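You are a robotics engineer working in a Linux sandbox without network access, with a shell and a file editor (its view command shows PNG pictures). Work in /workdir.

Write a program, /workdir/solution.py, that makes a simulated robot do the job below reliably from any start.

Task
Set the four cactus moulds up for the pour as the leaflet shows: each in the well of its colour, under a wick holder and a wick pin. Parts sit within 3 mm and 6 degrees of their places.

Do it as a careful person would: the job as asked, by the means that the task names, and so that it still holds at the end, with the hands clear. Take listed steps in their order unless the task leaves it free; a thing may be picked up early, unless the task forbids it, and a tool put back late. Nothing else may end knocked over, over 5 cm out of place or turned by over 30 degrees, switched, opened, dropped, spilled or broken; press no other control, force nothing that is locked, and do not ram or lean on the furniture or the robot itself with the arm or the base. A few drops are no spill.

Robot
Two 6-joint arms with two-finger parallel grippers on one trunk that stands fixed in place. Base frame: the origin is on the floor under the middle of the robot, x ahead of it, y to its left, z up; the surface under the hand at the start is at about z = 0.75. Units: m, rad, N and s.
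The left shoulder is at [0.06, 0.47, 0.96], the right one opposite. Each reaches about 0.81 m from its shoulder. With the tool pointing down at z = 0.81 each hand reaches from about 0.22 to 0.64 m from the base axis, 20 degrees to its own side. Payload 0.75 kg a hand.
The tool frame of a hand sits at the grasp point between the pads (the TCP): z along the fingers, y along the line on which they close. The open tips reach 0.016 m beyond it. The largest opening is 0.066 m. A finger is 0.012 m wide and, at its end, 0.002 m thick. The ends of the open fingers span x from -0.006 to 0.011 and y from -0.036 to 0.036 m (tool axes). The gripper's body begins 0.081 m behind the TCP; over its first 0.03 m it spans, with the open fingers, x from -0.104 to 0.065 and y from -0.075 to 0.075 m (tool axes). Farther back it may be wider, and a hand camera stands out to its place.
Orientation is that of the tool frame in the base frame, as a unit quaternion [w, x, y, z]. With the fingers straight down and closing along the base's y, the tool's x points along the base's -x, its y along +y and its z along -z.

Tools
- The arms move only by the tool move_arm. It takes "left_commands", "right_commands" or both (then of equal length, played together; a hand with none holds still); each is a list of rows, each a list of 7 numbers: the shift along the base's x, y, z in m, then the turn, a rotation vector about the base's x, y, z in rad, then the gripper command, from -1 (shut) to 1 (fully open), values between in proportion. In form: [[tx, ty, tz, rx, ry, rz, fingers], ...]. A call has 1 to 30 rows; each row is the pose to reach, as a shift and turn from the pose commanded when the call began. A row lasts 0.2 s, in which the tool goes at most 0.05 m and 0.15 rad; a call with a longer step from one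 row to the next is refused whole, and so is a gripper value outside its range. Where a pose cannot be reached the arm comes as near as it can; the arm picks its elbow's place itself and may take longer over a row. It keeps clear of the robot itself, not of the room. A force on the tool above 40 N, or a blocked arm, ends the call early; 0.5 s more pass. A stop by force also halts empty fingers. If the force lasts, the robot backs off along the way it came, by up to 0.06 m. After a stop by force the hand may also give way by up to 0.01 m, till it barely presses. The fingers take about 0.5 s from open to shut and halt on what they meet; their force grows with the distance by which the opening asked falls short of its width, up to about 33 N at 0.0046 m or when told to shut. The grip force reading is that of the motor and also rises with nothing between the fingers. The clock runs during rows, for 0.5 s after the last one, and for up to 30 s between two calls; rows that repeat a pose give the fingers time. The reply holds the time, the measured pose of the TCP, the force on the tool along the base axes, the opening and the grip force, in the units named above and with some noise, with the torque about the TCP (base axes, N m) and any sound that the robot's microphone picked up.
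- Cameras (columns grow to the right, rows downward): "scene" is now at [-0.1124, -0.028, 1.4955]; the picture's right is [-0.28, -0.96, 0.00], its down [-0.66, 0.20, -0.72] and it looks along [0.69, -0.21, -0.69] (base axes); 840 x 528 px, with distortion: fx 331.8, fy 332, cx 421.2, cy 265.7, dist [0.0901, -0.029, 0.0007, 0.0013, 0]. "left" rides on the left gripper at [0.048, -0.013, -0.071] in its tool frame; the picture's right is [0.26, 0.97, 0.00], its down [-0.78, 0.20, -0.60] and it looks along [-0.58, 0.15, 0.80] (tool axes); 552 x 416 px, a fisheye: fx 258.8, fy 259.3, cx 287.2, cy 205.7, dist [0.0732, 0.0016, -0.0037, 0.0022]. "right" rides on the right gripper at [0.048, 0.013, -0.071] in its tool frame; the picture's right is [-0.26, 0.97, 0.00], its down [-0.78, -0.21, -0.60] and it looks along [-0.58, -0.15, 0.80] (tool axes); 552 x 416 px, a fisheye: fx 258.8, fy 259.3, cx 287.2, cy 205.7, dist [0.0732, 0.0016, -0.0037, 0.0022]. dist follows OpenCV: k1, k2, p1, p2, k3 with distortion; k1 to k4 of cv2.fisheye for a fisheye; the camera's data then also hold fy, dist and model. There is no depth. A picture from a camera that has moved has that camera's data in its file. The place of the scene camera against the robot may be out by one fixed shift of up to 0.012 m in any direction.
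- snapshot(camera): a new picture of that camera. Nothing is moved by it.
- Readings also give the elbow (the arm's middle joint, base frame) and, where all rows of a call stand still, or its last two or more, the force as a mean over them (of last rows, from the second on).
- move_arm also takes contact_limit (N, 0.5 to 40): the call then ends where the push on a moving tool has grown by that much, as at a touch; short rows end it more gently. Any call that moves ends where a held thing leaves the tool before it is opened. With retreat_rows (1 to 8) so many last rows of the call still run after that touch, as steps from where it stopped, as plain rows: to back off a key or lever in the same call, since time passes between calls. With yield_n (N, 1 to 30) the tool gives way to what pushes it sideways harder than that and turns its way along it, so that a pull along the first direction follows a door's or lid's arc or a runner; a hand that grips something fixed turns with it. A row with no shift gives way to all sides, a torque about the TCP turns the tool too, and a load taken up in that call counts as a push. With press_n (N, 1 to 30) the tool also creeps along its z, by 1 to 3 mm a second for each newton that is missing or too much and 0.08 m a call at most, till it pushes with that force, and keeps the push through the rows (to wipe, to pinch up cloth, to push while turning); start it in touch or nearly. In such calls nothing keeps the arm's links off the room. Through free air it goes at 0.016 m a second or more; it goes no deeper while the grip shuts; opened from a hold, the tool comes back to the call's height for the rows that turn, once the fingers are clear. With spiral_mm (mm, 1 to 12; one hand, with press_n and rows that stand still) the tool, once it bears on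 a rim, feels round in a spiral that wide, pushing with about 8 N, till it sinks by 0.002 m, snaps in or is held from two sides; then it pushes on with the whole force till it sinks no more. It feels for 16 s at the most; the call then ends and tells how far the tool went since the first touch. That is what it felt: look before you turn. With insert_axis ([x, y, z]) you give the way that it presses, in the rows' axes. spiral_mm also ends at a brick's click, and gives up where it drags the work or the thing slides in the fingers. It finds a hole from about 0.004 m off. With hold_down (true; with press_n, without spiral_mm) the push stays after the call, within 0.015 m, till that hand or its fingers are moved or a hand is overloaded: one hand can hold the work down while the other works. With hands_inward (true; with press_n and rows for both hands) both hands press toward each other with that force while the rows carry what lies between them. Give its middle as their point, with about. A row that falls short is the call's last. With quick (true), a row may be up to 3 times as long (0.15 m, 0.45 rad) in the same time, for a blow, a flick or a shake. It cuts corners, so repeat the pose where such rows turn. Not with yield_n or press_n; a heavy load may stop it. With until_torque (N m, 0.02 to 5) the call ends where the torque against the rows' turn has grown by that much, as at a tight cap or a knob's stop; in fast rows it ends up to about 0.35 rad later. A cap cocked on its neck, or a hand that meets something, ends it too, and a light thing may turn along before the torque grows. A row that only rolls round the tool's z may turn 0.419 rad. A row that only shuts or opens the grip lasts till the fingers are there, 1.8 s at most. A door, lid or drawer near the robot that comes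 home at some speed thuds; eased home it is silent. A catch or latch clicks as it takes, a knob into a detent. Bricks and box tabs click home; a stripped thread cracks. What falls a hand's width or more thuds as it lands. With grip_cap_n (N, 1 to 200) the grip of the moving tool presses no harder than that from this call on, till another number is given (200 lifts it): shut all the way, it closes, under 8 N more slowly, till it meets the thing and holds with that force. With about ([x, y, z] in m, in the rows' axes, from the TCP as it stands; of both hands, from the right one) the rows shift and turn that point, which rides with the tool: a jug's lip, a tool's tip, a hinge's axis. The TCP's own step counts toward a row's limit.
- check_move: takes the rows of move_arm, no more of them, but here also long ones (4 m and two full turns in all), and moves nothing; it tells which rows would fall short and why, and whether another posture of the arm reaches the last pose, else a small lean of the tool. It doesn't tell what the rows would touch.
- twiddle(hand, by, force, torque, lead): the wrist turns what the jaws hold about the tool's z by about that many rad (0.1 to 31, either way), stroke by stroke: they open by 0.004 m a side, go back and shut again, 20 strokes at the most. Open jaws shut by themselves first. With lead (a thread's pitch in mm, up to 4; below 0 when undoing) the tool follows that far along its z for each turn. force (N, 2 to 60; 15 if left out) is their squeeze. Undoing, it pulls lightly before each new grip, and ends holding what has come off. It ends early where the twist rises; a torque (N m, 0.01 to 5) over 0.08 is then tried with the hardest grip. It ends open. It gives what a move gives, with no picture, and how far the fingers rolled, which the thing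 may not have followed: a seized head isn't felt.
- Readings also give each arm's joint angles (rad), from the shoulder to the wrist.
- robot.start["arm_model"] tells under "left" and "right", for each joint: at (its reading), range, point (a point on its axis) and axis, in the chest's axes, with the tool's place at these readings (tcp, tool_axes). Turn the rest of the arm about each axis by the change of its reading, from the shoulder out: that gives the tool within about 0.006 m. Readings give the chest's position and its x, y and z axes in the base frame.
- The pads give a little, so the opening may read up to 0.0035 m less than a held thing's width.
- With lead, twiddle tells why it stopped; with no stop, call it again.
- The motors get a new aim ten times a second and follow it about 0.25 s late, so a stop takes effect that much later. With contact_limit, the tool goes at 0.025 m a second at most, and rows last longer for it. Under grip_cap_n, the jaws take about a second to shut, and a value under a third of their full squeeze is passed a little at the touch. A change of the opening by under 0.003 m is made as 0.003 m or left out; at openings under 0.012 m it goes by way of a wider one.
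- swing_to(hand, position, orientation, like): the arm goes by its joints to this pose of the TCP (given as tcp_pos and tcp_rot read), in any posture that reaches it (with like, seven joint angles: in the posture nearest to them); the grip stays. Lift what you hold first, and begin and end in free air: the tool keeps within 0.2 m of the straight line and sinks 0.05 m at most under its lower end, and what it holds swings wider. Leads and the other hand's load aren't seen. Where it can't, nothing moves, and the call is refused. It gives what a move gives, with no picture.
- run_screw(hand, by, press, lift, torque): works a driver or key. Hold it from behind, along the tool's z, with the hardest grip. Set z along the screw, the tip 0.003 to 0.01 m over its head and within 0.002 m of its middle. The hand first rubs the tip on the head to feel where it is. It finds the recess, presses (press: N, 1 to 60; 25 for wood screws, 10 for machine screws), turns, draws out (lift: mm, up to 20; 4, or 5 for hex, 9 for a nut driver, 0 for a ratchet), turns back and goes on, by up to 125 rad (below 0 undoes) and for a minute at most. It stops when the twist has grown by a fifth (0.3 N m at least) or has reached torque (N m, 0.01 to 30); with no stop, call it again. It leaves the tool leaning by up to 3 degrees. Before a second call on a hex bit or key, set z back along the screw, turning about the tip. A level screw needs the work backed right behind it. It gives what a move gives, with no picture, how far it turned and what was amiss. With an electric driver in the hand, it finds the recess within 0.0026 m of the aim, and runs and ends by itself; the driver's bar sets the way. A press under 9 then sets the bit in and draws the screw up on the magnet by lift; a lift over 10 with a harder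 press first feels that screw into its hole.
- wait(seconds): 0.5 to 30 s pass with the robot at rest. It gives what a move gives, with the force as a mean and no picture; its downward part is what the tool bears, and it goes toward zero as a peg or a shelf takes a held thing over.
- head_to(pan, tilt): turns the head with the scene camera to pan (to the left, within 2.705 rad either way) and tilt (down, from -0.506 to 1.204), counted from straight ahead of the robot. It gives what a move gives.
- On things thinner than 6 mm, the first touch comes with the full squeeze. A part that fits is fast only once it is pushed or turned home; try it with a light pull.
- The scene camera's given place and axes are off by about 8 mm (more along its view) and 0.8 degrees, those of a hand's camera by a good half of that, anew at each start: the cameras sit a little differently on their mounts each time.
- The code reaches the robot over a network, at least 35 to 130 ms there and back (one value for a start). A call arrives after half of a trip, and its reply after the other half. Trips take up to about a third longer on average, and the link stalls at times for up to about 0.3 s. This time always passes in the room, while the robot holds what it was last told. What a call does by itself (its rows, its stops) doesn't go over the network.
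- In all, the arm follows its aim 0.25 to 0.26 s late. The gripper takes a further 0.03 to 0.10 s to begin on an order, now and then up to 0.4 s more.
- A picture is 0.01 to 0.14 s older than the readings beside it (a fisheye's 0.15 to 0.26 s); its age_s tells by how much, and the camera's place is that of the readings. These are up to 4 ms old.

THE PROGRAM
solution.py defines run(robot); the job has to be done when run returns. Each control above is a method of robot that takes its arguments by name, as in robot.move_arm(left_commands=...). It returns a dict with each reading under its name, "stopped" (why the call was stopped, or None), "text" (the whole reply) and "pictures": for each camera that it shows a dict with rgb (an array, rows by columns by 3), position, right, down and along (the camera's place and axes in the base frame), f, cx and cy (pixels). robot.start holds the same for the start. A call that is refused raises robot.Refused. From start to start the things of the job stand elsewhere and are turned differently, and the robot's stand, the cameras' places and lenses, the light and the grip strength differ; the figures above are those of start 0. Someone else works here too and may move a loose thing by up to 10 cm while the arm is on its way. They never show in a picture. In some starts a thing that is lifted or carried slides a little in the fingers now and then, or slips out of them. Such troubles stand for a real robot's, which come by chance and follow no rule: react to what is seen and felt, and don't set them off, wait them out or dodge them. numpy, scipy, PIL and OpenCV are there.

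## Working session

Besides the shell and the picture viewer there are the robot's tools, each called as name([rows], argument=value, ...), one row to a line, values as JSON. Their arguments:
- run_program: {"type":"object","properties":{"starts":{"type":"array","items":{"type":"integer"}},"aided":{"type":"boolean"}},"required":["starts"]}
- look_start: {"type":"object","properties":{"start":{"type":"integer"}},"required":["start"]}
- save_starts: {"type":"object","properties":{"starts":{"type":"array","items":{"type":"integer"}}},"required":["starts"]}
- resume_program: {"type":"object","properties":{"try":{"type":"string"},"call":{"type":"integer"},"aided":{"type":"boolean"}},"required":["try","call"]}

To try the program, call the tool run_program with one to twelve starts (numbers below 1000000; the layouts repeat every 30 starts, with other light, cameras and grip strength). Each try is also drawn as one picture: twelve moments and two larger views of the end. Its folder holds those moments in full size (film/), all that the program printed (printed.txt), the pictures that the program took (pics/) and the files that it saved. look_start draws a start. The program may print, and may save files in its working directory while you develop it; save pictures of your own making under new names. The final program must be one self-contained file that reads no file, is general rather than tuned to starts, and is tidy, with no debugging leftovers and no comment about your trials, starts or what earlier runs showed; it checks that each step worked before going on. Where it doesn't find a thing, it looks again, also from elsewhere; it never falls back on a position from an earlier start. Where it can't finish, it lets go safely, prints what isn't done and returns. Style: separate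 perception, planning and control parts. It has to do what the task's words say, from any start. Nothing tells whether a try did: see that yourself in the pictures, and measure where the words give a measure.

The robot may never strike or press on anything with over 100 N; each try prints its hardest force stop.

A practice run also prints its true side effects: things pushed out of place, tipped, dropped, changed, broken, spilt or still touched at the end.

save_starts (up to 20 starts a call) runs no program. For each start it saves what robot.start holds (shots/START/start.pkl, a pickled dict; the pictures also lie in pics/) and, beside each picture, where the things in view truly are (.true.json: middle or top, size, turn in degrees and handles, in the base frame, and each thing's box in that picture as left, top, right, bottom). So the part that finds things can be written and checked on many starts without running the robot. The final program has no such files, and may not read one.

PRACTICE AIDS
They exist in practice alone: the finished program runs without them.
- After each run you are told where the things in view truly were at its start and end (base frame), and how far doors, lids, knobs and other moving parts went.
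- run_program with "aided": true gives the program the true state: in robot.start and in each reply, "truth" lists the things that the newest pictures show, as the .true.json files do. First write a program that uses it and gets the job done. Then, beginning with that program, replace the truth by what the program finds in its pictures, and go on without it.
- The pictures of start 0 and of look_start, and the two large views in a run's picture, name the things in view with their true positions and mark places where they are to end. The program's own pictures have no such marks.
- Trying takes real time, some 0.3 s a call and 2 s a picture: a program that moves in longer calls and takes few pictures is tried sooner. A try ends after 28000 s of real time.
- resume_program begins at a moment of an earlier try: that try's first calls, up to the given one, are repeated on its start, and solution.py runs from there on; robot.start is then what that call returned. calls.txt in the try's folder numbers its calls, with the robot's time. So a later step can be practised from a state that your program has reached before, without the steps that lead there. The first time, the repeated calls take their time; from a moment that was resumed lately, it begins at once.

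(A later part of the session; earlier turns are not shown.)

```bash
cd /workdir; export OMP_NUM_THREADS=1; python3 dev/an.py show 034_start617 90 142 | cut -c1-220; cat src/60_job.py
```

```text
92  mv r g F [0.0 0.0 30.0] err [-0.4 0.8 0.4] 0.1° w 58.3 F [0.4 0.0 -2.3]
93 look [0.4 -0.1 0.1] 0.1° stand:85 
93 accept Mye True [-0.2 -40.7 8.1] tilt 0.3
===== ('Mould', 'blue')
--- pick Mbl right [373.7 78.0 759.0] lean 21
94  mv r   F [0.0 0.0 21.2] err [-0.1 -0.1 -0.2] 0.2° w 58.3 F [-0.6 -0.1 -2.0]
95  mv r   F [-93.2 346.8 0.2] err [-0.5 0.9 0.8] 0.3° w 58.3 F [-2.7 -4.3 0.4]
96  mv r   F [0.5 -0.9 -11.2] err [-0.6 0.1 0.8] 0.3° w 58.3 F [0.2 0.8 1.2]
98 look [0.1 -0.4 -0.2] 0.4° board:100 stand:77 
99  mv r   F [0.7 0.5 -27.0] err [-1.4 -2.0 -2.4] 0.8° w 66.0 F [-2.0 -3.3 1.8]
100 look [-0.1 0.1 -0.2] 0.1° board:97 Mpi:58 
101  mv r g F [1.5 1.9 -14.4] err [-0.8 0.7 2.8] 0.1° w 66.0 F [0.7 1.0 0.5]
102 look [0.0 0.0 0.0] 0.1° board:95 Mpi:52 
103  mv r   F [0.8 -0.8 14.2] err [0.4 0.4 2.2] 0.2° w 66.0 F [0.7 2.2 -1.6]
104 look [-0.0 -0.2 0.0] 0.1° board:100 Mpi:58 
105  mv r g F [-0.4 -0.2 -19.3] err [0.3 0.9 -1.8] 0.2° w 66.0 F [-1.3 -3.0 0.5]
106 look [0.1 0.1 -0.2] 0.1° board:94 
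107  mv r   F [-0.4 -1.1 19.1] err [0.1 1.4 0.4] 0.5° w 66.0 F [0.8 2.3 -1.5]
108 look [0.0 -0.0 -0.0] 0.1° board:78 Mpi:56 
109  mv r g F [-0.2 -1.4 -17.4] err [0.6 0.0 0.2] 0.1° w 66.0 F [-0.3 -0.3 0.6]
110 look [-0.0 0.0 0.1] 0.0° board:94 
111 shut w 47.3 f 10.0
112 look [-0.0 -0.0 -0.0] 0.0° board:88 Mpi:57 load:73 dload [0.4 0.5 0.5 0.9 0.3 -1.1] E[0.6 0.1 -0.4] t0
113  mv r g   [0.0 0.0 26.4] err [-0.3 -0.5 -1.4] 0.1° w 47.3 F [-0.5 0.0 -2.9]
114 look [0.0 0.2 0.1] 0.1° board:94 stand:57 load:74 dload [-0.0 0.1 0.0 0.0 0.0 -0.1] E[-0.2 -0.3 0.3] t0
--- place [0.0 40.0 8.0]
115  mv r   F [0.0 0.0 50.0] err [-0.5 -0.8 -1.4] 0.3° w 47.3 F [-0.4 -0.2 -1.7]
116  mv r   F [95.6 -265.7 1.4] err [0.3 0.1 -1.5] 0.3° w 47.3 F [2.5 2.8 -2.0]
117  mv r   F [-0.3 -0.1 -29.2] err [0.9 -0.7 0.3] 0.2° w 47.3 F [0.1 1.3 0.6]
118 look [0.4 0.1 -0.4] 0.1° stand:87 load:68 dload [-0.0 0.1 0.0 0.0 0.0 -0.0] togoal [1.5 -0.6 36.2] tilt 0.1 E[0.5 0.4 0.2] t0
119  mv r g F [-1.4 0.6 -12.8] err [0.8 -0.6 0.7] 0.2° w 47.3 F [0.4 0.2 0.4]
120 look [0.1 -0.1 -0.0] 0.1° stand:86 load:71 dload [-0.0 0.0 0.0 0.0 0.0 -0.0] togoal [0.9 -0.8 24.0] tilt 0.1 E[-0.1 0.2 0.0] t0
121  mv r g F [-0.9 0.8 -6.6] err [0.2 -0.1 0.8] 0.3° w 47.3 F [0.3 0.3 0.1]
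122 look [0.1 0.1 -0.1] 0.1° stand:85 load:72 dload [0.0 0.0 0.0 0.0 0.0 -0.0] togoal [0.5 0.0 18.1] tilt 0.2 E[0.4 -0.0 0.1] t0
123  mv r g   [-0.4 0.1 -9.7] err [-0.6 0.0 0.7] 0.2° w 47.3 F [1.1 1.3 2.5]
124 look [-0.0 0.0 0.3] 0.0° stand:84 load:80 dload [0.0 0.0 0.0 0.0 0.0 -0.0] togoal [-0.4 0.1 9.4] tilt 0.2 E[0.5 0.0 -0.6] t0
125  mv r g   [0.6 -0.0 -8.7] err [2.3 1.4 2.4] 0.7° w 46.9 F [2.6 0.5 1.8]
126 look [0.0 0.0 -0.1] 0.1° stand:84 load:87 dload [-0.2 -10.9 1.5 2.7 -0.1 -0.0] togoal [-1.0 -0.2 3.9] tilt 10.2 E[0.1 0.3 -0.4] t10
127  mv r g   [0.0 0.0 26.5] err [-1.0 0.6 -0.5] 0.3° w 46.9 F [0.7 0.5 -2.5]
128  mv r   F [0.0 0.0 41.7] err [0.2 -0.3 0.2] 0.3° w 46.9 F [-0.2 -0.7 -4.1]
129  mv r   F [-3.7 0.0 -0.2] err [-0.2 0.5 0.3] 0.2° w 46.9 F [-1.0 -1.3 0.0]
130  mv r   F [0.2 -0.5 -35.5] err [-0.8 0.4 -0.5] 0.3° w 46.9 F [1.1 0.1 0.4]
131 look [0.5 -0.1 0.1] 0.1° stand:79 load:79 dload [0.9 5.0 0.4 -0.8 0.3 -0.0] togoal [2.1 -0.5 35.9] tilt 5.2 E[0.4 -1.1 -0.1] t6
132  mv r g F [1.0 -0.3 -12.1] err [0.1 -0.2 0.5] 0.1° w 46.9 F [-2.5 -2.8 0.1]
133 look [0.2 0.0 0.0] 0.1° stand:75 load:79 dload [0.0 0.0 0.0 0.0 0.0 -0.1] togoal [0.4 -0.3 23.9] tilt 0.2 E[0.4 -0.3 -0.1] t1
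134  mv r g F [-0.4 0.2 -6.5] err [1.1 0.4 0.7] 0.5° w 46.9 F [0.7 0.8 0.2]
135 look [-0.2 -0.0 0.1] 0.1° stand:76 load:78 dload [0.0 0.0 0.0 0.0 0.0 -0.0] togoal [1.1 0.5 18.1] tilt 0.4 E[1.0 -0.6 0.1] t1
136  mv r g   [-0.9 -0.4 -9.7] err [0.0 -0.5 -0.1] 0.3° w 46.9 F [0.1 -0.4 0.7]
137 look [0.0 0.0 -0.2] 0.0° stand:73 load:91 dload [-0.0 0.0 0.0 0.0 0.0 -0.0] togoal [0.2 -0.6 8.1] tilt 0.3 E[0.2 -0.5 0.1] t0
138  mv r g   [-0.2 0.5 -7.4] err [0.1 -0.2 1.3] 0.2° w 46.9 F [1.0 0.7 -0.2]
139 look [0.0 0.0 0.0] 0.1° stand:73 load:94 dload [-0.0 0.0 0.0 0.0 0.0 -0.0] togoal [0.1 -0.2 2.0] tilt 0.2 E[0.1 -1.2 0.0] t0
141  mv r g F [0.0 0.0 30.0] err [0.2 0.4 0.8] 0.3° w 58.0 F [-0.6 0.1 -3.0]
142 look [0.1 -0.1 0.2] 0.1° stand:82 
142 accept Mbl True [-0.9 40.3 7.8] tilt 0.4
===== ('Mould', 'pink')
--- pick Mpi left [474.3 76.3 759.1] lean 7
143  mv r   F [0.0 0.0 5.8] err [0.1 0.2 0.1] 0.1° w 58.0 F [-0.3 0.6 -1.8]


# ============================================================================= the job

class Job:
    HEAD_POSES = ((-0.15, 0.95), (0.3, 0.85), (-0.6, 0.85))     # pan and tilt
    PREPARATIONS, LEGS_PER_SEAT, INSPECTIONS, APPROACHES, SEARCHES = 3, 24, 5, 10, 3

    def __init__(self, robot):
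        self.robot, self.scene = robot, Scene()
        self.eyes = Eyes(robot, self.scene)
        self.arms = [Arm(robot, side) for side in ("left", "right")]
        self.busy = None            # the arm that is out over the board
        self.last = None            # the part that was handled last
        self.searches = Counter()   # how often each lost part has been searched for in vain
        self.ready = False          # whether the kit is found and the arms are calibrated
        self.trouble = None         # what went wrong in the last step

    @property
    def load(self):
        return self.busy and self.busy.load

    # ---- getting about

    def park_pose(self, arm):
        return pose(DOWN, [0.3, np.copysign(0.52, arm.kinematics.shoulder[1]), 1.03])

    def use(self, arm):
        """Makes room for this arm."""
        if self.busy is not arm:
            self.park()
        self.busy = arm

    def park(self):
        """Draws the busy arm back; with a part in its hand it remains the busy one."""
        if self.busy:
            self.travel(self.busy, self.park_pose(self.busy))
            self.busy.swing(self.park_pose(self.busy))
            self.busy = self.busy if self.load else None

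    def travel(self, arm, goal):
        for run in plan_route(self.scene, arm, goal):
            if len(run) > 1 or np.linalg.norm((run[0] - arm.tool)[:3, 3]) > 4 * MM:
                arm.follow(run)

    def go_to_see(self, point, distance, unlike=(), axis=None):
        """Brings the hand that suits best to where it sees this point; gives its arm, or None if neither can."""
        views = [(*plan_view(self.scene, arm, point, distance, unlike, axis), arm) for arm in self.arms]
        tool, cost, arm = min(views, key=lambda view: view[1] - (view[2] is self.busy))
        if not np.isfinite(cost):
            return None
        self.use(arm)
        self.travel(arm, tool)
        arm.open(Fingers.WIDEST)
        return arm

    # ---- looking

    def look(self, arm, expected=None):
        """A look with a hand's camera, which has to show the kit, and the expected part, where they are believed to be."""
        sight = self.eyes.look(arm) or self.eyes.look(arm)
        if sight is None or self.scene.stand in sight.absent:
            raise Astray(f"the {arm.side} camera doesn't show the kit where it should be")
        missed = [body for body in self.scene.parts if body in sight.absent or body is expected and sight.shares.get(body, 0) < 0.5]
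        for part in missed:
            self.scene.lose(part)
        if missed:
            raise Mishap("a part isn't where it was")
        return sight

    def wide_sights(self, part):
        """Looks in which a lost part may show: at its last place, from the head, then all over the board and round it."""
        points = list(flat_grid(self.scene.board.at, (0.07, 0.4), 0.133))
        if part.at is not None:
            last = transform(part.at, part.shape.middle)
            points = [last, None] + sorted(points, key=lambda point: np.linalg.norm(point - last))
        for point in points:
            if point is None:
                self.park()
                sight = self.eyes.survey()
            else:
                arm = self.go_to_see(point, 0.22)
                sight = arm and self.eyes.look(arm)
            if sight:
                yield sight

    def examine(self, part, point):
        """Looks at a point from close by and from two sides; tells whether that has found a lost part.

        A mould that has shown neither its mouth nor its base plainly gets a third look, along its axis.
        """
        def and_one_more(sights, axis=None):
            arm = self.go_to_see(point, 0.16, [sight.camera[:3, 3] for sight in sights], axis)
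            return sights + [self.look(arm)] if arm else sights

        sights = and_one_more(and_one_more([]))
        if len(sights) > 1 and self.scene.find(part, sights, point) and isinstance(part.shape, Mould):
            point, axis = transform(part.at, part.shape.middle), part.at[:3, 2]
            if all(abs(unit(sight.camera[:3, 3] - point) @ axis) < 0.4 for sight in sights):
                self.scene.lose(part)
                self.scene.find(part, and_one_more(sights, axis), point)
        return part not in self.scene.lost

    def search(self, part):
        """Searches for a lost part till a close look has found it, or there is nowhere else to look."""
        tried = []
        for sight in self.wide_sights(part):
            for point in self.scene.hints(part, sight):
                if all(np.linalg.norm(point - other) > 25 * MM for other in tried):
                    tried.append(point)
                    if self.examine(part, point):
                        self.searches[part] = 0
                        return self.scene.accept(part)
        self.searches[part] += 1

    def inspect(self):
        """Looks at every well from close by, with empty hands; a part that isn't seated after all is a mishap."""
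        self.set_down()
        for colour in COLOURS:
            arm = self.go_to_see(transform(self.scene.seat_pose(Seat(Holder, colour)), Z * 10 * MM), 0.15)
            if arm is not None:
                shares = self.look(arm).shares
                for seat, part in list(self.scene.seated.items()):
                    if seat.colour == colour and shares.get(part, 1) < 0.35:
                        self.scene.lose(part)
                        raise Mishap(f"the {colour} well isn't as it was left")

    # ---- getting ready

    def prepare(self):
        for arm in self.arms:
            arm.swing(self.park_pose(arm))
        self.busy = None
        for pan, tilt in self.HEAD_POSES:
            self.robot.head_to(pan=pan, tilt=tilt)
            sight = self.eyes.survey()
            if sight:
                break
        else:
            raise Mishap("the stand isn't to be seen")
        for part in list(self.scene.lost):
            if self.scene.find(part, [sight]) and (not upright(part.at) or self.scene.accept(part)):
                self.scene.lose(part)       # such a pose has to be borne out from close by
        for arm in self.arms[::-1]:
            self.calibrate(arm)

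    def calibrate(self, arm):
        """Learns afresh where the arm truly is, from a wide view of the kit."""
        self.use(arm)
        side, mount = np.sign(arm.kinematics.shoulder[1]), arm.calibration.mount
        for x, y in ((-0.06, 0.16), (-0.1, 0.1), (-0.03, 0.22), (-0.12, 0.2), (-0.04, 0.06)):
            arm.calibration = Calibration(arm.kinematics, mount)
            tool, cost = plan_view(self.scene, arm, transform(self.scene.stand.at, [x, side * y, 0.02]), 0.22)
            if np.isfinite(cost):
                self.travel(arm, tool)
                view = self.eyes.picture(arm.side)
                sight = (self.ready or self.eyes.find_mount(arm, view)) and self.eyes.look(arm, view)
                if sight and min(sight.shares.get(self.scene.stand, 0), sight.shares.get(self.scene.board, 1) + 0.1) > 0.65:
                    return
        raise Mishap(f"the {arm.side} camera can't be matched to the kit")

    # ---- picking up

    def pick(self, part, leg):
        arm, grasp, shape, handling = leg.arm, leg.grasp, part.shape, HANDLING[type(part.shape)]
        self.use(arm)
        self.travel(arm, shifted(part.at @ grasp, Z * 45 * MM))
        arm.open(leg.opening)
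        self.look(arm, part)
        if self.scene.accept(part):
            return
        for attempt in range(4):
            arm.move(shifted(part.at @ grasp, Z * 17 * MM))
            self.look(arm, part)
            arm.move(part.at @ grasp, gently=True)
            self.look(arm)
            error = (arm.tool - part.at @ grasp)[:3, 3] / (1 + 0.25 * attempt)
            if np.linalg.norm(error[:2]) < 2 * MM and abs(error[2]) < 1.4 * MM:
                break
        else:
            raise Mishap("the hand doesn't come to the part")
        arm.shut(handling.grip)
        if not max(leg.width - 7 * MM, arm.EMPTY) < arm.width < leg.width + 3 * MM:
            arm.open(leg.opening)
            self.scene.lose(part)
            raise Mishap("the grasp missed")
        at = inverse(arm.tool) @ part.at
        at[1, 3] -= transform(at @ grasp, Fingers.TIP)[1]       # the fingers have centred it
        arm.load, part.at = Load(part, at, arm.width), None
        if not isinstance(shape, Pin) and self.look(arm).shares[arm.load] > 0.55:
            self.eyes.gauge_load(arm, arm.load.origin)
        axis = arm.load.origin[:3, 2]
        out = axis if isinstance(shape, Pin) and 5 * DEG < angle_between(axis, Z) < 50 * DEG else Z
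        arm.move(within_reach(arm, shifted(arm.tool, out * (handling.entry + 12 * MM))), gently=True, free=False)
        self.look(arm)

    def fetch(self, seat):
        """Picks up a part for this seat; gives the pose at which to put it down for another grasp, if it needs one."""
        scene = self.scene
        for part in list(scene.lost):
            needed = part in scene.suited(seat) and set(scene.suited(seat)) <= set(scene.lost)
            if self.searches[part] < (self.SEARCHES if needed else 1):
                self.search(part)
        if seat in scene.seated:
            return None
        goal = scene.seat_pose(seat)
        parts = [part for part in scene.suited(seat) if part not in scene.lost]
        for part in sorted(parts, key=lambda part: (part is not self.last, np.linalg.norm((part.at - goal)[:3, 3]))):
            leg = plan_leg(scene, self.arms, part, goal)
            if leg is not None:
                self.last = part
                self.pick(part, leg)
                return leg.stop
        for part in parts:
            scene.lose(part)
        raise Mishap("no part for it can be found and grasped")

    # ---- putting down

    def place(self, arm, where, entry):
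        """Lowers the held part to the pose where(), which it enters at that height, and lets it go.

        It goes down by stages.  Where it isn't lined up, or catches, it rises for a new approach.
        """
        load, shape = arm.load, arm.load.shape
        before, inside = HANDLING[type(shape)].play
        stages = [(entry + 3 * MM, before), (entry - 6 * MM, inside)] if entry else []

        def lower(height, play=np.inf):
            """Tells whether the part has come down to this height, lined up within play."""
            arm.move(shifted(where() @ option, Z * height) @ inverse(load.at), gently=True, free=height > entry + 2.5 * MM)
            if height < entry:
                self.scene.jostle()
            if self.look(arm).shares[load] < 0.3:
                raise Mishap("the held part doesn't show where it should")
            sideways, upward, tilt = misfit(shape, arm.tool @ load.at, where())
            return sideways < play and upward < height + 2.7 * MM and tilt < 3 * DEG

        for attempt in range(self.APPROACHES):
            plan = plan_placing(self.scene, arm, [where()], entry)
            if plan is None:
                raise Mishap("the part has come to sit too badly in the fingers")
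            _, option, gap = plan
            above = shifted(where() @ option, Z * (entry + 22 * MM)) @ inverse(load.at)
            if attempt == 0 or np.linalg.norm(change_between(arm.tool, above)[:3]) > 15 * DEG:
                self.travel(arm, above)
            self.look(arm)
            lower(entry + 9 * MM + gap * (not entry))
            if all(lower(height, play * (1 + 0.1 * attempt)) for height, play in stages):
                gap = (plan_placing(self.scene, arm, [where()], entry) or plan)[2]
                if lower(gap):
                    return self.release(arm, where() @ option)
            upward = misfit(shape, arm.tool @ load.at, where())[1]
            arm.move(within_reach(arm, shifted(arm.tool, Z * (entry + 16 * MM - upward))), gently=True, free=False)
        raise Mishap("the part doesn't go in")

    def release(self, arm, goal):
        """Lets the held part go over the goal pose, draws back and sees where it has come to rest."""
        part, arm.load = arm.load.part, None
        part.at, part.doubt = goal, level_doubt(goal, [1.5, 1.5, 3], [1.5, 1.5, 1.5])
        arm.open(part.shape.WIDTH + RELEASE_ROOM)
        arm.move(within_reach(arm, shifted(arm.tool, Z * 30 * MM)), gently=True)
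        sight = self.look(arm, part)
        if not self.scene.accept(part):
            self.scene.settle(part, sight)

    def set_down(self, stop=None):
        """Puts the held part down: at the stop, or else back where it was, or else on any free place."""
        arm, load, scene = self.busy, self.load, self.scene
        if load is None:
            return
        free = free_places(scene, load.shape, room(scene), rests(load.shape)[:2])
        free = sorted(free, key=lambda at: np.linalg.norm((at - arm.tool)[:2, 3]))
        back = [load.origin] if load.tries < 3 and angle_between(load.origin[:3, 2], Z) < 3 * DEG else []
        for places in ([] if stop is None else [stop], back, free[:len(free) // 4], free):
            sunk = len(places) == 1 and room(scene).depth(places[0][None], np.vstack(load.shape.pieces), 0)[0] > 5 * MM
            entry = HANDLING[type(load.shape)].entry * sunk
            plan = plan_placing(scene, arm, places, entry)
            if plan is not None:
                return self.place(arm, lambda: plan[0], entry)
        raise Mishap("there is nowhere to put the part down")

    def let_go(self):
        """The last resort: lowers the held part to just over whatever lies under it, and opens the hand."""
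        arm = self.busy
        if arm.load:
            lift = lift_needed(room(self.scene), arm.tool[None], arm.width, 2 * MM, arm.load)[0]
            arm.move(shifted(arm.tool, Z * min(lift, 0)), gently=True, free=False)
            self.give_up_load(arm)
            arm.open(Fingers.WIDEST)

    def give_up_load(self, arm):
        """Counts the part that was in this hand as lost, last seen on whatever lies under the hand."""
        part, at, arm.load = arm.load.part, arm.tool @ arm.load.at, None
        part.at = shifted(at, Z * room(self.scene).depth(at[None], part.shape.points, 0)[0])
        self.scene.lose(part)

    # ---- the whole of it

    def advance(self, seat):
        """Brings a part one leg nearer to this seat."""
        stop = None if self.load else self.fetch(seat)
        arm, entry = self.busy, HANDLING[seat.kind].entry
        if self.load:
            arm.load.tries += 1
            if (stop is None and arm.load.tries < 3 and arm.load.part in self.scene.suited(seat)
                    and plan_placing(self.scene, arm, [self.scene.seat_pose(seat)], entry)):
                self.place(arm, lambda: self.scene.seat_pose(seat), entry)
            elif arm.load.tries < 6:
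                self.set_down(stop)
            else:
                self.let_go()

    def recover(self):
        """After a mishap: draws the hand up and finds out how things stand."""
        scene, arm, sight = self.scene, self.busy, None
        scene.jostle()
        if arm:
            if arm.dropped:
                self.give_up_load(arm)
            arm.move(plan_rise(scene, arm, 0 if arm.load else 30 * MM), gently=True, free=False)
            arm.swing(arm.aim)
            if not arm.load:
                arm.open(Fingers.WIDEST)
            sight = None if isinstance(self.trouble, Astray) else self.eyes.look(arm)
        if sight is None or scene.stand in sight.absent:
            self.park()
            self.eyes.survey()
            if arm:
                self.calibrate(arm)

    def attempt(self, step, *arguments):
        """Takes a step, after clearing up if the last one went wrong; tells whether it went well."""
        try:
            if self.trouble and self.ready:
                self.recover()
            self.trouble = None
            step(*arguments)
        except Exception as trouble:
            print(f"{step.__name__}: {trouble}")
            self.trouble = trouble
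        return self.trouble is None

    def next_seat(self, legs):
        return next((seat for seat in SEATS if seat not in self.scene.seated and legs[seat] < self.LEGS_PER_SEAT
                     and all(other in self.scene.seated for other in below(seat))), None)

    def work(self):
        """Fills the seats in their order, as far as it can, and inspects them; tells whether the inspection went well."""
        self.ready = any(self.attempt(self.prepare) for _ in range(self.PREPARATIONS))
        legs = Counter()
        while self.ready and legs[None] < self.INSPECTIONS:
            seat = self.next_seat(legs)
            legs[seat] += 1
            if seat is not None:
                self.attempt(self.advance, seat)
            elif self.attempt(self.inspect) and self.next_seat(legs) is None:
                return True
        return False

    def finish(self, inspected):
        """Leaves the hands empty and clear, and tells what isn't done."""
        for step in (self.set_down, self.set_down, self.let_go):
            if self.load:
                self.attempt(step)
        if not any(self.attempt(self.park) for _ in range(2)):
            print("not done: the hands are not drawn back")
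        for seat in SEATS:
            if seat not in self.scene.seated:
                print(f"not done: the {seat.kind.__name__.lower()} at the {seat.colour} well")
        if not inspected:
            print("not done: the last check of the wells")


def run(robot):
    job = Job(robot)
    job.finish(job.work())
```

```bash
cd /workdir; cat src/45_planning.py src/50_control.py
```

```text
DOWN = np.diag([-1.0, 1.0, -1.0])
HAND = np.vstack([filled(box_corners((-19.5 * MM, 0), 84.5 * MM, 75 * MM, -81 * MM, -81 * MM), (15, 13, 1)),
                  filled(box_corners((-19.5 * MM, 0), 84.5 * MM, 75 * MM, -171 * MM, -81 * MM), (2, 13, 7)),
                  filled(box_corners((48 * MM, 0), 12 * MM, 25 * MM, -85 * MM, -68 * MM), (2, 5, 2))])
TRUNK = [box_corners((0, 0), 0.19, 0.62, TABLE, 0.835)] + [box_corners((0.06, y), 0.11, 0.11, TABLE, 1.0) for y in (-0.47, 0.47)]
CLUTTER = [box_corners((0.42, 0), 0.275, 0.9, 0, 0.1), box_corners((0.55, 0), 0.2, 0.9, 0, 0.5)]    # behind the board

# spots: where on the part it is pinched, in mm; last_spots: where else, if it is hemmed in; sinks: how far the fingertips
# may pass that spot; grip: force in newtons; entry: height over its seat at which it first meets it; gap: height over its
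# seat at which it is let go; play: how well it has to be lined up, before it enters and just after; detour: cost of
# putting it down for another grasp; turning: cost of putting it down turned about its axis
Handling = namedtuple("Handling", "spots last_spots sinks grip entry gap play detour turning")
HANDLING = {
    Mould: Handling(spots=[(0, 0, 30)], last_spots=[(0, 0, 20), (0, 0, 9)], sinks=(9 * MM,), grip=12,
                    entry=14.4 * MM, gap=0.7 * MM, play=(1.2 * MM, 1.2 * MM), detour=1.5, turning=6),
    Holder: Handling(spots=[(0, 0, 2.5), (-12, 0, 2.5)], last_spots=[(x, 0, 2.5) for x in (-25, 25, -45, 45)],
                     sinks=(5.3 * MM, 2.2 * MM), grip=20, entry=11 * MM, gap=2 * MM, play=(0.9 * MM, 3 * MM), detour=3, turning=1.5),
    Pin: Handling(spots=[(0, 0, 52)], last_spots=[(0, 0, z) for z in (27, 17, 7)], sinks=(5.5 * MM,), grip=15,
                  entry=44 * MM, gap=2 * MM, play=(1.2 * MM, 3 * MM), detour=3, turning=1.5),
}
APPROACH_ROOM, RELEASE_ROOM = 15 * MM, 7 * MM       # how much wider than the part the fingers open
TIGHT_ROOM = 6 * MM                                 # the same, for a part that is hemmed in
CARRY_HEIGHT = TABLE + 0.1                          # of a part's foot, at the most


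def room(scene, but=None):
    """The relief of all that a hand has to keep clear of."""
    return Relief(pieces_of(scene.placed(but, ghosts=True)) + TRUNK + [transform(scene.board.at, piece) for piece in CLUTTER])


def lift_needed(relief, tools, width, margin=0.0, load=None, aside=2 * MM):
    """How far each tool pose has to rise for the hand, and what it holds, to be clear by margin, and sideways by aside more."""
    aside += margin
    depths = [relief.depth(tools, Fingers(width).skin(), aside), relief.depth(tools, HAND, aside + 6 * MM) + 5 * MM]
    if load:
        depths.append(relief.depth(tools, np.vstack(pieces_of([load])), aside))
    return np.max(depths, 0) + margin


def strain(arm, tools, relief, width, rise, ahead=False):
    """How awkward each tool pose is for this arm; infinite where it is not clear, or out of reach even when risen.

    A pose that is planned ahead keeps a reserve, so that it is still possible when its time comes.
    """
    joints, stretch = arm.calibration.postures(tools)
    risen = arm.calibration.postures(pose(None, Z * rise) @ tools)[1]
    limits = arm.calibration.kinematics.limits
    spare = [*(joints - limits[:, 0] - 0.1).T, *(limits[:, 1] - 0.1 - joints).T, 2.75 - joints[:, 2], 1.75 - np.abs(joints[:, 3]), joints[:, 4] - 0.3]
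    possible = (np.min(spare, 0) > 0.05 * ahead) & (np.maximum(stretch, risen) < 0.987 - 0.005 * ahead) & (tools[:, 2, 2] < -0.45)
    if possible.any():
        possible[possible] = lift_needed(relief, tools[possible], width, aside=(4 if ahead else 2) * MM) < 0.5 * MM
    lean = np.arctan2(-tools[:, 2, 0], -tools[:, 2, 2])
    cost = ((lean - 8 * DEG) / (25 * DEG)) ** 2 + (joints[:, 3] / 1.2) ** 2 + (joints[:, 5] / 4) ** 2
    cost += (np.maximum(stretch - 0.88, 0) / 0.08) ** 2 + (np.maximum(0.7 - joints[:, 4], 0) / 0.4) ** 2
    return np.where(possible, cost, np.inf)


def upright(at):
    return at[2, 2] > np.cos(25 * DEG)


def turns(shape, at, across=Y):
    """Turns about its own axis that a part at this pose may as well be thought to have.

    Those of a lying part bring this direction in it, which runs across the hand, to the level.
    """
    if abs(at[2, 2]) > 0.7 or isinstance(shape, Holder):
        return np.array([spin(2 * np.pi * k / shape.SYMMETRY) for k in range(shape.SYMMETRY)])
    level = heading(at[2]) + np.pi / 2 - heading(across)
    return np.array([spin(level), spin(level + np.pi)])


def holds(shape, fallen, tight):
    """Tool poses in the part's frame, the width between the fingers and a cost for each.

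    The tool leans about the line on which it closes.  In a tight place it may also take a part off its usual spot,
    a lying part with one finger higher than the other, and a lying mould between its mouth and its base.
    """
    handling, flat, found = HANDLING[type(shape)], isinstance(shape, Holder), []
    leans = np.arange(-180, 180, 7.5) if fallen else np.array([0, 8, 16, 22, 27, 31, 35, 40])
    spots = handling.spots + (handling.last_spots if tight and (flat or fallen) else [])
    rolls = (0, -22 * DEG, 22 * DEG) if tight and fallen and not flat else (0,)
    for lean, spot, roll, sink in product(leans * DEG, spots, rolls, handling.sinks):
        R, depth, width, possible = turn(Z * roll) @ turn(-Y * lean) @ DOWN, sink, shape.WIDTH, True
        if flat:
            depth = (sink - Fingers.TIP_HALF_WIDTH * abs(np.sin(lean))) / np.cos(lean)
            possible = depth > -1 * MM and abs(lean) < 41 * DEG
        elif isinstance(shape, Pin):
            on_shaft = spot[2] * MM < Pin.SHAFT
            width = 6 * MM if on_shaft else width
            depth = sink - 2.5 * MM * abs(np.sin(2 * lean)) - (width + TIGHT_ROOM) / 2 * abs(np.sin(roll))
            possible = depth > 1 * MM and (abs(np.cos(lean)) < 0.55 or not on_shaft)
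        if possible:
            found.append((pose(R, np.array(spot) * MM - R @ (Fingers.TIP - Z * depth)), width,
                          0.7 * (handling.sinks.index(sink) + spots.index(spot) + 2 * bool(roll))))
    if isinstance(shape, Mould) and tight and fallen:
        for lean, side in product(leans * DEG, (1, -1)):
            R = turn(Z * lean) @ np.array([side * Y, side * Z, X]).T
            found.append((pose(R, shape.middle - R @ (Fingers.TIP + Z * 8 * MM)), shape.HEIGHT, 2))
    return [np.array(column) for column in zip(*found)]


def free_places(scene, shape, relief, ways):
    """Poses on the board, well clear of other things, at which a part can be put down for a while."""
    spots = flat_grid(scene.board.at, np.array(Board.HALF) - 50 * MM, 32 * MM)
    places = np.array([shifted(rest, spot) for way in ways for rest in way[::max(1, len(way) // 8)] for spot in spots]).reshape(-1, 4, 4)
    points = np.vstack(shape.pieces)
    clear = relief.depth(places, points, 22 * MM) < 1 * MM
    inside = np.abs(transform(inverse(scene.board.at), points @ places[:, :3, :3].transpose(0, 2, 1) + places[:, None, :3, 3]))
    return places[clear & np.all(inside[..., :2] < np.array(Board.HALF) - 15 * MM, (1, 2))]


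# grasp: the tool's pose in the part's frame; width: of the part there; opening: of the fingers as they come to it;
# stop: where to put the part down for another grasp, or None
Leg = namedtuple("Leg", "arm grasp width opening stop")


def plan_leg(scene, arms, part, goal, tight=False):
    """The first leg of the easiest way to bring a part to the goal pose, or None."""
    shape, relief, fallen = part.shape, room(scene, part), not upright(part.at)
    handling, (grasps, widths, grasp_costs) = HANDLING[type(shape)], holds(shape, fallen, tight)
    spare, keeps_turn = TIGHT_ROOM if tight else APPROACH_ROOM, isinstance(shape, Mould) and not (fallen or tight)
    if keeps_turn:      # its turns count as so many holds, and a hold lasts for the whole leg
        grasps = (turns(shape, goal)[:, None] @ grasps).reshape(-1, 4, 4)
        widths, grasp_costs = np.resize(widths, len(grasps)), np.resize(grasp_costs, len(grasps))

    def rated(at, spare, ahead=not tight):
        """The strain of each arm, turn and hold for a part at this pose, with the fingers so much wider than it."""
        options = turns(shape, at)[:1 if keeps_turn else None]
        costs = np.empty((len(arms), len(options), len(grasps)))
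        for (k, arm), width in product(enumerate(arms), set(widths)):
            tools = (at @ options[:, None] @ grasps[widths == width]).reshape(-1, 4, 4)
            cost = strain(arm, tools, relief, width + spare, CARRY_HEIGHT - at[2, 3], ahead)
            costs[k][:, widths == width] = cost.reshape(len(options), -1)
        return costs + grasp_costs

    first = rated(part.at, spare, ahead=False)
    stops, setting = [None], [rated(shifted(goal, Z * handling.gap), RELEASE_ROOM)]
    taking, detours = [np.full_like(setting[0], np.inf)], [0]
    if np.isfinite(first.min()) and (first.min(1) + setting[0].min(1)).min() > 3 + handling.detour:
        for stop in free_places(scene, shape, relief, [way for way in rests(shape)[:2] if fallen or upright(way[0])]):
            stops.append(stop)
            taking.append(rated(stop, APPROACH_ROOM))
            setting.append(rated(shifted(stop, Z * 4 * MM), APPROACH_ROOM) if isinstance(shape, Holder) else taking[-1])
            detours.append(handling.detour + sum(np.linalg.norm(stop[:3, 3] - end[:3, 3]) for end in (part.at, goal)))
    take, put = (np.array([costs.min(1) for costs in table]) for table in (taking, setting))
    between = np.array([(costs + put).min((1, 2)) for costs in take]) + detours
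    onward = np.r_[0, between[1:, 0]]
    onward = np.minimum(onward, (between + onward).min(1))
    total = (first.min(1) + put).min((1, 2)) + detours + onward
    if not np.isfinite(total.min()):
        return None if tight else plan_leg(scene, arms, part, goal, True)
    last = setting[total.argmin()]
    turned = last.min(1, keepdims=True) + handling.turning
    costs = first + (np.minimum(last, turned) if last.shape == first.shape else turned)
    arm, option, hold = np.unravel_index(costs.argmin(), costs.shape)
    return Leg(arms[arm], turns(shape, part.at)[option] @ grasps[hold], widths[hold], widths[hold] + spare, stops[total.argmin()])


def plan_placing(scene, arm, places, entry):
    """The place, the turn of the held part there and the gap to let it go at that suit the hold the arm has; or None."""
    shape, relief, handling = arm.load.shape, room(scene), HANDLING[type(arm.load.shape)]
    highest = min(entry - 3.5 * MM, 10 * MM) if entry else 14 * MM
    across = arm.load.at[0 if abs(arm.load.at[1, 2]) > 0.7 else 1]
    options = [(at, option, gap) for at in places for option in turns(shape, at, across)
               for gap in np.arange(handling.gap, highest, 1.5 * MM)]
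    if not options:
        return None
    tools = np.array([shifted(at @ option, Z * (gap + 0.5 * MM)) for at, option, gap in options]) @ inverse(arm.load.at)
    costs = strain(arm, tools, relief, shape.WIDTH + RELEASE_ROOM, CARRY_HEIGHT - places[0][2, 3])
    costs += [handling.turning * (option[0, 0] < 0.999) + gap / MM for _, option, gap in options]
    return options[costs.argmin()] if np.isfinite(costs).any() else None


def plan_view(scene, arm, point, distance, unlike=(), axis=None):
    """A tool pose from which the hand's camera sees this point well, and its strain.

    The view is to differ from those from the places unlike, and to run along the axis, if one is given.
    """
    mount = arm.calibration.mount[:3, 3]
    aim = mount + distance * unit(np.array([-0.25, 0, 1]))
    rotations = [turn(Z * angle * DEG) @ turn(-Y * lean * DEG) @ DOWN for angle in range(-90, 91, 15) for lean in range(-24, 50, 8)]
    tools = np.array([pose(R, point - R @ aim) for R in rotations])
    costs = strain(arm, pose(None, -Z * 0.04) @ tools, room(scene), Fingers.WIDEST, 0.09, ahead=True)
    eyes = tools[:, :3, :3] @ mount + tools[:, :3, 3]
    if not hidden(point[None], point + Z, scene.placed())[0]:
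        costs += 5 * hidden(eyes, point, scene.placed())
    for other in unlike:
        costs += (np.maximum(32 * DEG - np.arccos(np.clip(unit(eyes - point) @ unit(other - point), -1, 1)), 0) / (6 * DEG)) ** 2
    if axis is not None:
        along = unit(eyes - point) @ axis
        costs += (np.maximum(0.7 - np.abs(along), 0) / 0.1) ** 2 - 2 * along
    return tools[costs.argmin()], costs.min()


def within_reach(arm, tool):
    """This tool pose, drawn level towards the shoulder as far as the arm needs."""
    kinematics = arm.calibration.kinematics
    inward = unit((kinematics.shoulder - transform(tool, kinematics.wrist)) * [1, 1, 0])
    tools = np.array([shifted(tool, inward * way) for way in np.arange(0, 0.1, 2 * MM)])
    return tools[np.argmax(arm.calibration.postures(tools)[1] < 0.985)]


def clearance(scene, arm, joints):
    """The margin to keep on the way to this posture; wider while the arm is little known or something is lost."""
    return 14 * MM + 1.5 * np.sqrt(np.linalg.eigvalsh(arm.calibration.tool_doubt(joints)[3:, 3:])[-1]) + 30 * MM * bool(scene.lost)


def plan_rise(scene, arm, least):
    """The pose straight above the tool at which it is clear of everything, and at least so much higher."""
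    lift = lift_needed(room(scene), arm.tool[None], arm.width, clearance(scene, arm, arm.joints), arm.load)[0]
    return within_reach(arm, shifted(arm.tool, Z * max(lift, least)))


def plan_route(scene, arm, goal):
    """Three runs of tool poses to the goal: straight up, across over everything, and straight down."""
    calibration, start = arm.calibration, arm.tool
    end = calibration.postures(goal[None])[0][0]
    shares = np.linspace(0, 1, 41)
    tools = np.array([pose(calibration.tool(arm.joints + share * (end - arm.joints))[:3, :3],
                           start[:3, 3] + share * (goal - start)[:3, 3]) for share in shares])
    lift = lift_needed(room(scene), tools, arm.width, clearance(scene, arm, end), arm.load)
    height = np.max(tools[:, 2, 3] + lift, where=lift > 0, initial=0)
    tools[:, 2, 3] = np.linspace(max(start[2, 3], height), max(goal[2, 3], height), len(tools))
    tools = [within_reach(arm, tool) for tool in tools]
    return tools[:1], tools, [within_reach(arm, goal)]


# ============================================================================= control

class Mishap(Exception):
    """A step didn't go as it should."""


class Astray(Mishap):
    """The kit doesn't show where it should: it has moved, or an arm is not where it is believed to be."""


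class Load(Body):
    """A held part, at its pose in the tool frame.  bias takes that pose to the one at which it fits a picture best."""

    def __init__(self, part, at, width):
        shape = part.shape
        if isinstance(shape, Mould):
            shape = shape.squeezed(at[1, :3], width + 2.1 * MM)        # the pads give a little
        elif isinstance(shape, Pin):
            shape = Pin(held=True)
        super().__init__(shape, at, spread(0.7, 0.7) if isinstance(shape, Pin) else spread([1.5, 1.5, 4], 1.5))
        self.part, self.origin, self.width, self.bias, self.tries = part, part.at, width, np.eye(4), 0


class Softness:
    """How far an arm's joints come to rest from their commands.

    Each joint sags under the arm's weight and stops short by its friction, against the way it last went.
    A Kalman filter corrects both from where each free move ends.
    """
    SAG = np.array([[0, 0, 0], [21, 9, 1], [0, 7, 2], [0, 0, 0], [0, 0, 6], [0, 0, 0]]) * 1e-3     # per lever
    FRICTION, FRICTION_PER_SAG = np.array([2.7, 4, 4, 3, 3, 3.5]) * 1e-3, 0.45
    DOUBT = np.array([1, 4, 3, 2, 2, 1, 0.7, 2, 2, 1, 1.5, 1.5]) * 1e-3
    SCATTER = spread(0.2, 0.6)

    def __init__(self, kinematics):
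        self.kinematics = kinematics
        self.way = np.zeros(6)
        self.correction, self.doubt = np.zeros(12), np.diag(self.DOUBT ** 2)

    def moved(self, change):
        self.way += (np.sign(change) - self.way) * (1 - np.exp(-np.abs(change) / 3e-3))
        self.doubt += np.diag(self.DOUBT ** 2) * np.linalg.norm(change[:3]) * np.repeat([0.5, 0.2], 6)

    def command(self, joints):
        """The command that brings the arm to rest at these joints."""
        sag = self.SAG @ self.kinematics.levers(joints)
        friction = self.FRICTION + self.FRICTION_PER_SAG * np.abs(sag) + self.correction[6:]
        return joints - sag - self.correction[:6] + friction * self.way

    def learn(self, asked, reached):
        slope = np.hstack([np.eye(6), -np.diag(self.way)])
        to_joints = np.linalg.pinv(self.kinematics.forward(reached)[1], 1e-3)
        noise = to_joints @ self.SCATTER @ to_joints.T + np.diag((0.7e-3 + self.FRICTION * (1 - self.way ** 2)) ** 2)
        self.doubt += np.diag(self.DOUBT ** 2) * 0.01
        gain = self.doubt @ slope.T @ np.linalg.inv(slope @ self.doubt @ slope.T + noise)
        self.correction += gain @ np.clip(reached - asked, -0.03, 0.03)
        self.doubt -= gain @ slope @ self.doubt


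class Arm:
    """Drives one soft arm so that its tool truly comes to the pose asked."""
    ROW = {False: (25 * MM, 0.08), True: (4 * MM, 0.03)}    # the longest row of a brisk and of a gentle move
    EMPTY = 0.6 * MM                                        # shut fingers that read less hold nothing

    def __init__(self, robot, side):
        self.robot, self.side = robot, side
        start = robot.start
        self.kinematics = Kinematics(start["arm_model"][side], pose(np.array(start["chest axes"]).T, start["chest position"]))
        self.aim = self.read_pose(start)
        self.calibration = Calibration(self.kinematics, inverse(self.aim) @ View(start["pictures"][side]).read)
        self.softness = Softness(self.kinematics)
        self.joints, self.fingers, self.load = self.kinematics.home, 1.0, None
        self.take(start)

    @property
    def tool(self):
        return self.calibration.tool(self.joints)

    @property
    def dropped(self):
        return self.load is not None and self.width < max(self.load.width - 8 * MM, self.EMPTY)

    def read_pose(self, reply):
        w, x, y, z = reply[self.side + "_tcp_rot"]
        return pose(Rotation.from_quat([x, y, z, w]).as_matrix(), reply[self.side + "_tcp_pos"])

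    def take(self, reply):
        rough = np.array(reply[self.side + "_joint angles"])[Kinematics.USED]
        joints = self.kinematics.solve(self.read_pose(reply), rough)
        joints = rough if joints is None else joints
        self.calibration.moved(joints - self.joints)
        self.joints, self.width = joints, reply[self.side + "_gripper_width"]

    def send(self, aims, **options):
        """Plays commanded poses, a row each."""
        for first in range(0, len(aims), 30):
            some = aims[first:first + 30]
            rows = [[*(T - self.aim)[:3, 3], *turn_vector(T[:3, :3] @ self.aim[:3, :3].T), self.fingers] for T in some]
            reply = self.robot.move_arm(**{self.side + "_commands": np.array(rows).tolist()}, **options)
            self.take(reply)
            self.aim = some[-1]
            if reply["stopped"]:
                self.aim = self.read_pose(reply)
                self.take(self.robot.wait(seconds=1.5))         # time for fingers that have lost their part to shut
                raise Mishap(f"the {self.side} arm stopped: {reply['stopped']}")
            if self.dropped:
                raise Mishap(f"the {self.side} hand has lost its part")

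    def follow(self, tools, gently=False, free=True):
        """Takes the tool through these true poses.  free: it is not expected to touch anything."""
        tools = [self.tool] + list(tools)
        changes = np.array([change_between(A, B) for A, B in zip(tools, tools[1:])])
        step, angle = self.ROW[gently]
        lengths = np.maximum(np.linalg.norm(changes[:, 3:], axis=1) / step, np.linalg.norm(changes[:, :3], axis=1) / angle) + 1e-6
        ends = np.cumsum(lengths)
        count = int(1.25 * ends[-1]) + 2
        joints, aims = self.joints, []
        for share in np.arange(1, count + 1) / count:
            done = ends[-1] * (share - 0.6 * np.sin(2 * np.pi * share) / (2 * np.pi))
            k = min(np.searchsorted(ends, done), len(ends) - 1)
            before, joints = joints, self.calibration.joints(nudged(tools[k], changes[k] * (1 + (done - ends[k]) / lengths[k])), joints)
            if joints is None:
                raise Mishap(f"a pose is out of the {self.side} arm's reach")
            self.softness.moved(joints - before)
            aims.append(self.kinematics.forward(self.softness.command(joints))[0])
        self.send(self.evened(aims) + aims[-1:] * 2, **({"contact_limit": 30} if gently else {}))
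        if free:
            self.softness.learn(joints, self.joints)

    def evened(self, aims):
        """These commanded poses, with more put in where a step would be too long for a row."""
        rows = []
        for A, B in zip([self.aim] + aims, aims):
            change = change_between(A, B)
            count = int(max(np.linalg.norm(change[3:]) / 0.045, np.linalg.norm(change[:3]) / 0.135)) + 1
            rows += [nudged(A, change * (k + 1) / count) for k in range(count)]
        return rows

    def move(self, tool, gently=False, free=True):
        self.follow([tool], gently, free)

    def open(self, width):
        self.fingers = float(np.clip(2 * width / Fingers.WIDEST - 1, -1, 1))
        self.send([self.aim] * 3)

    def shut(self, force):
        self.fingers = -1.0
        self.send([self.aim] * 6, grip_cap_n=force)

    def swing(self, aim):
        """Swings through free air to a pose as the robot reads it; this also makes the commanded pose known."""
        x, y, z, w = Rotation.from_matrix(aim[:3, :3]).as_quat()
        like = np.insert(self.kinematics.postures(aim[None])[0][0], 2, 0)
        reply = self.robot.swing_to(hand=self.side, position=aim[:3, 3].tolist(), orientation=[w, x, y, z], like=like.tolist())
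        self.take(reply)
        self.aim = self.read_pose(reply) if reply["stopped"] else aim
```

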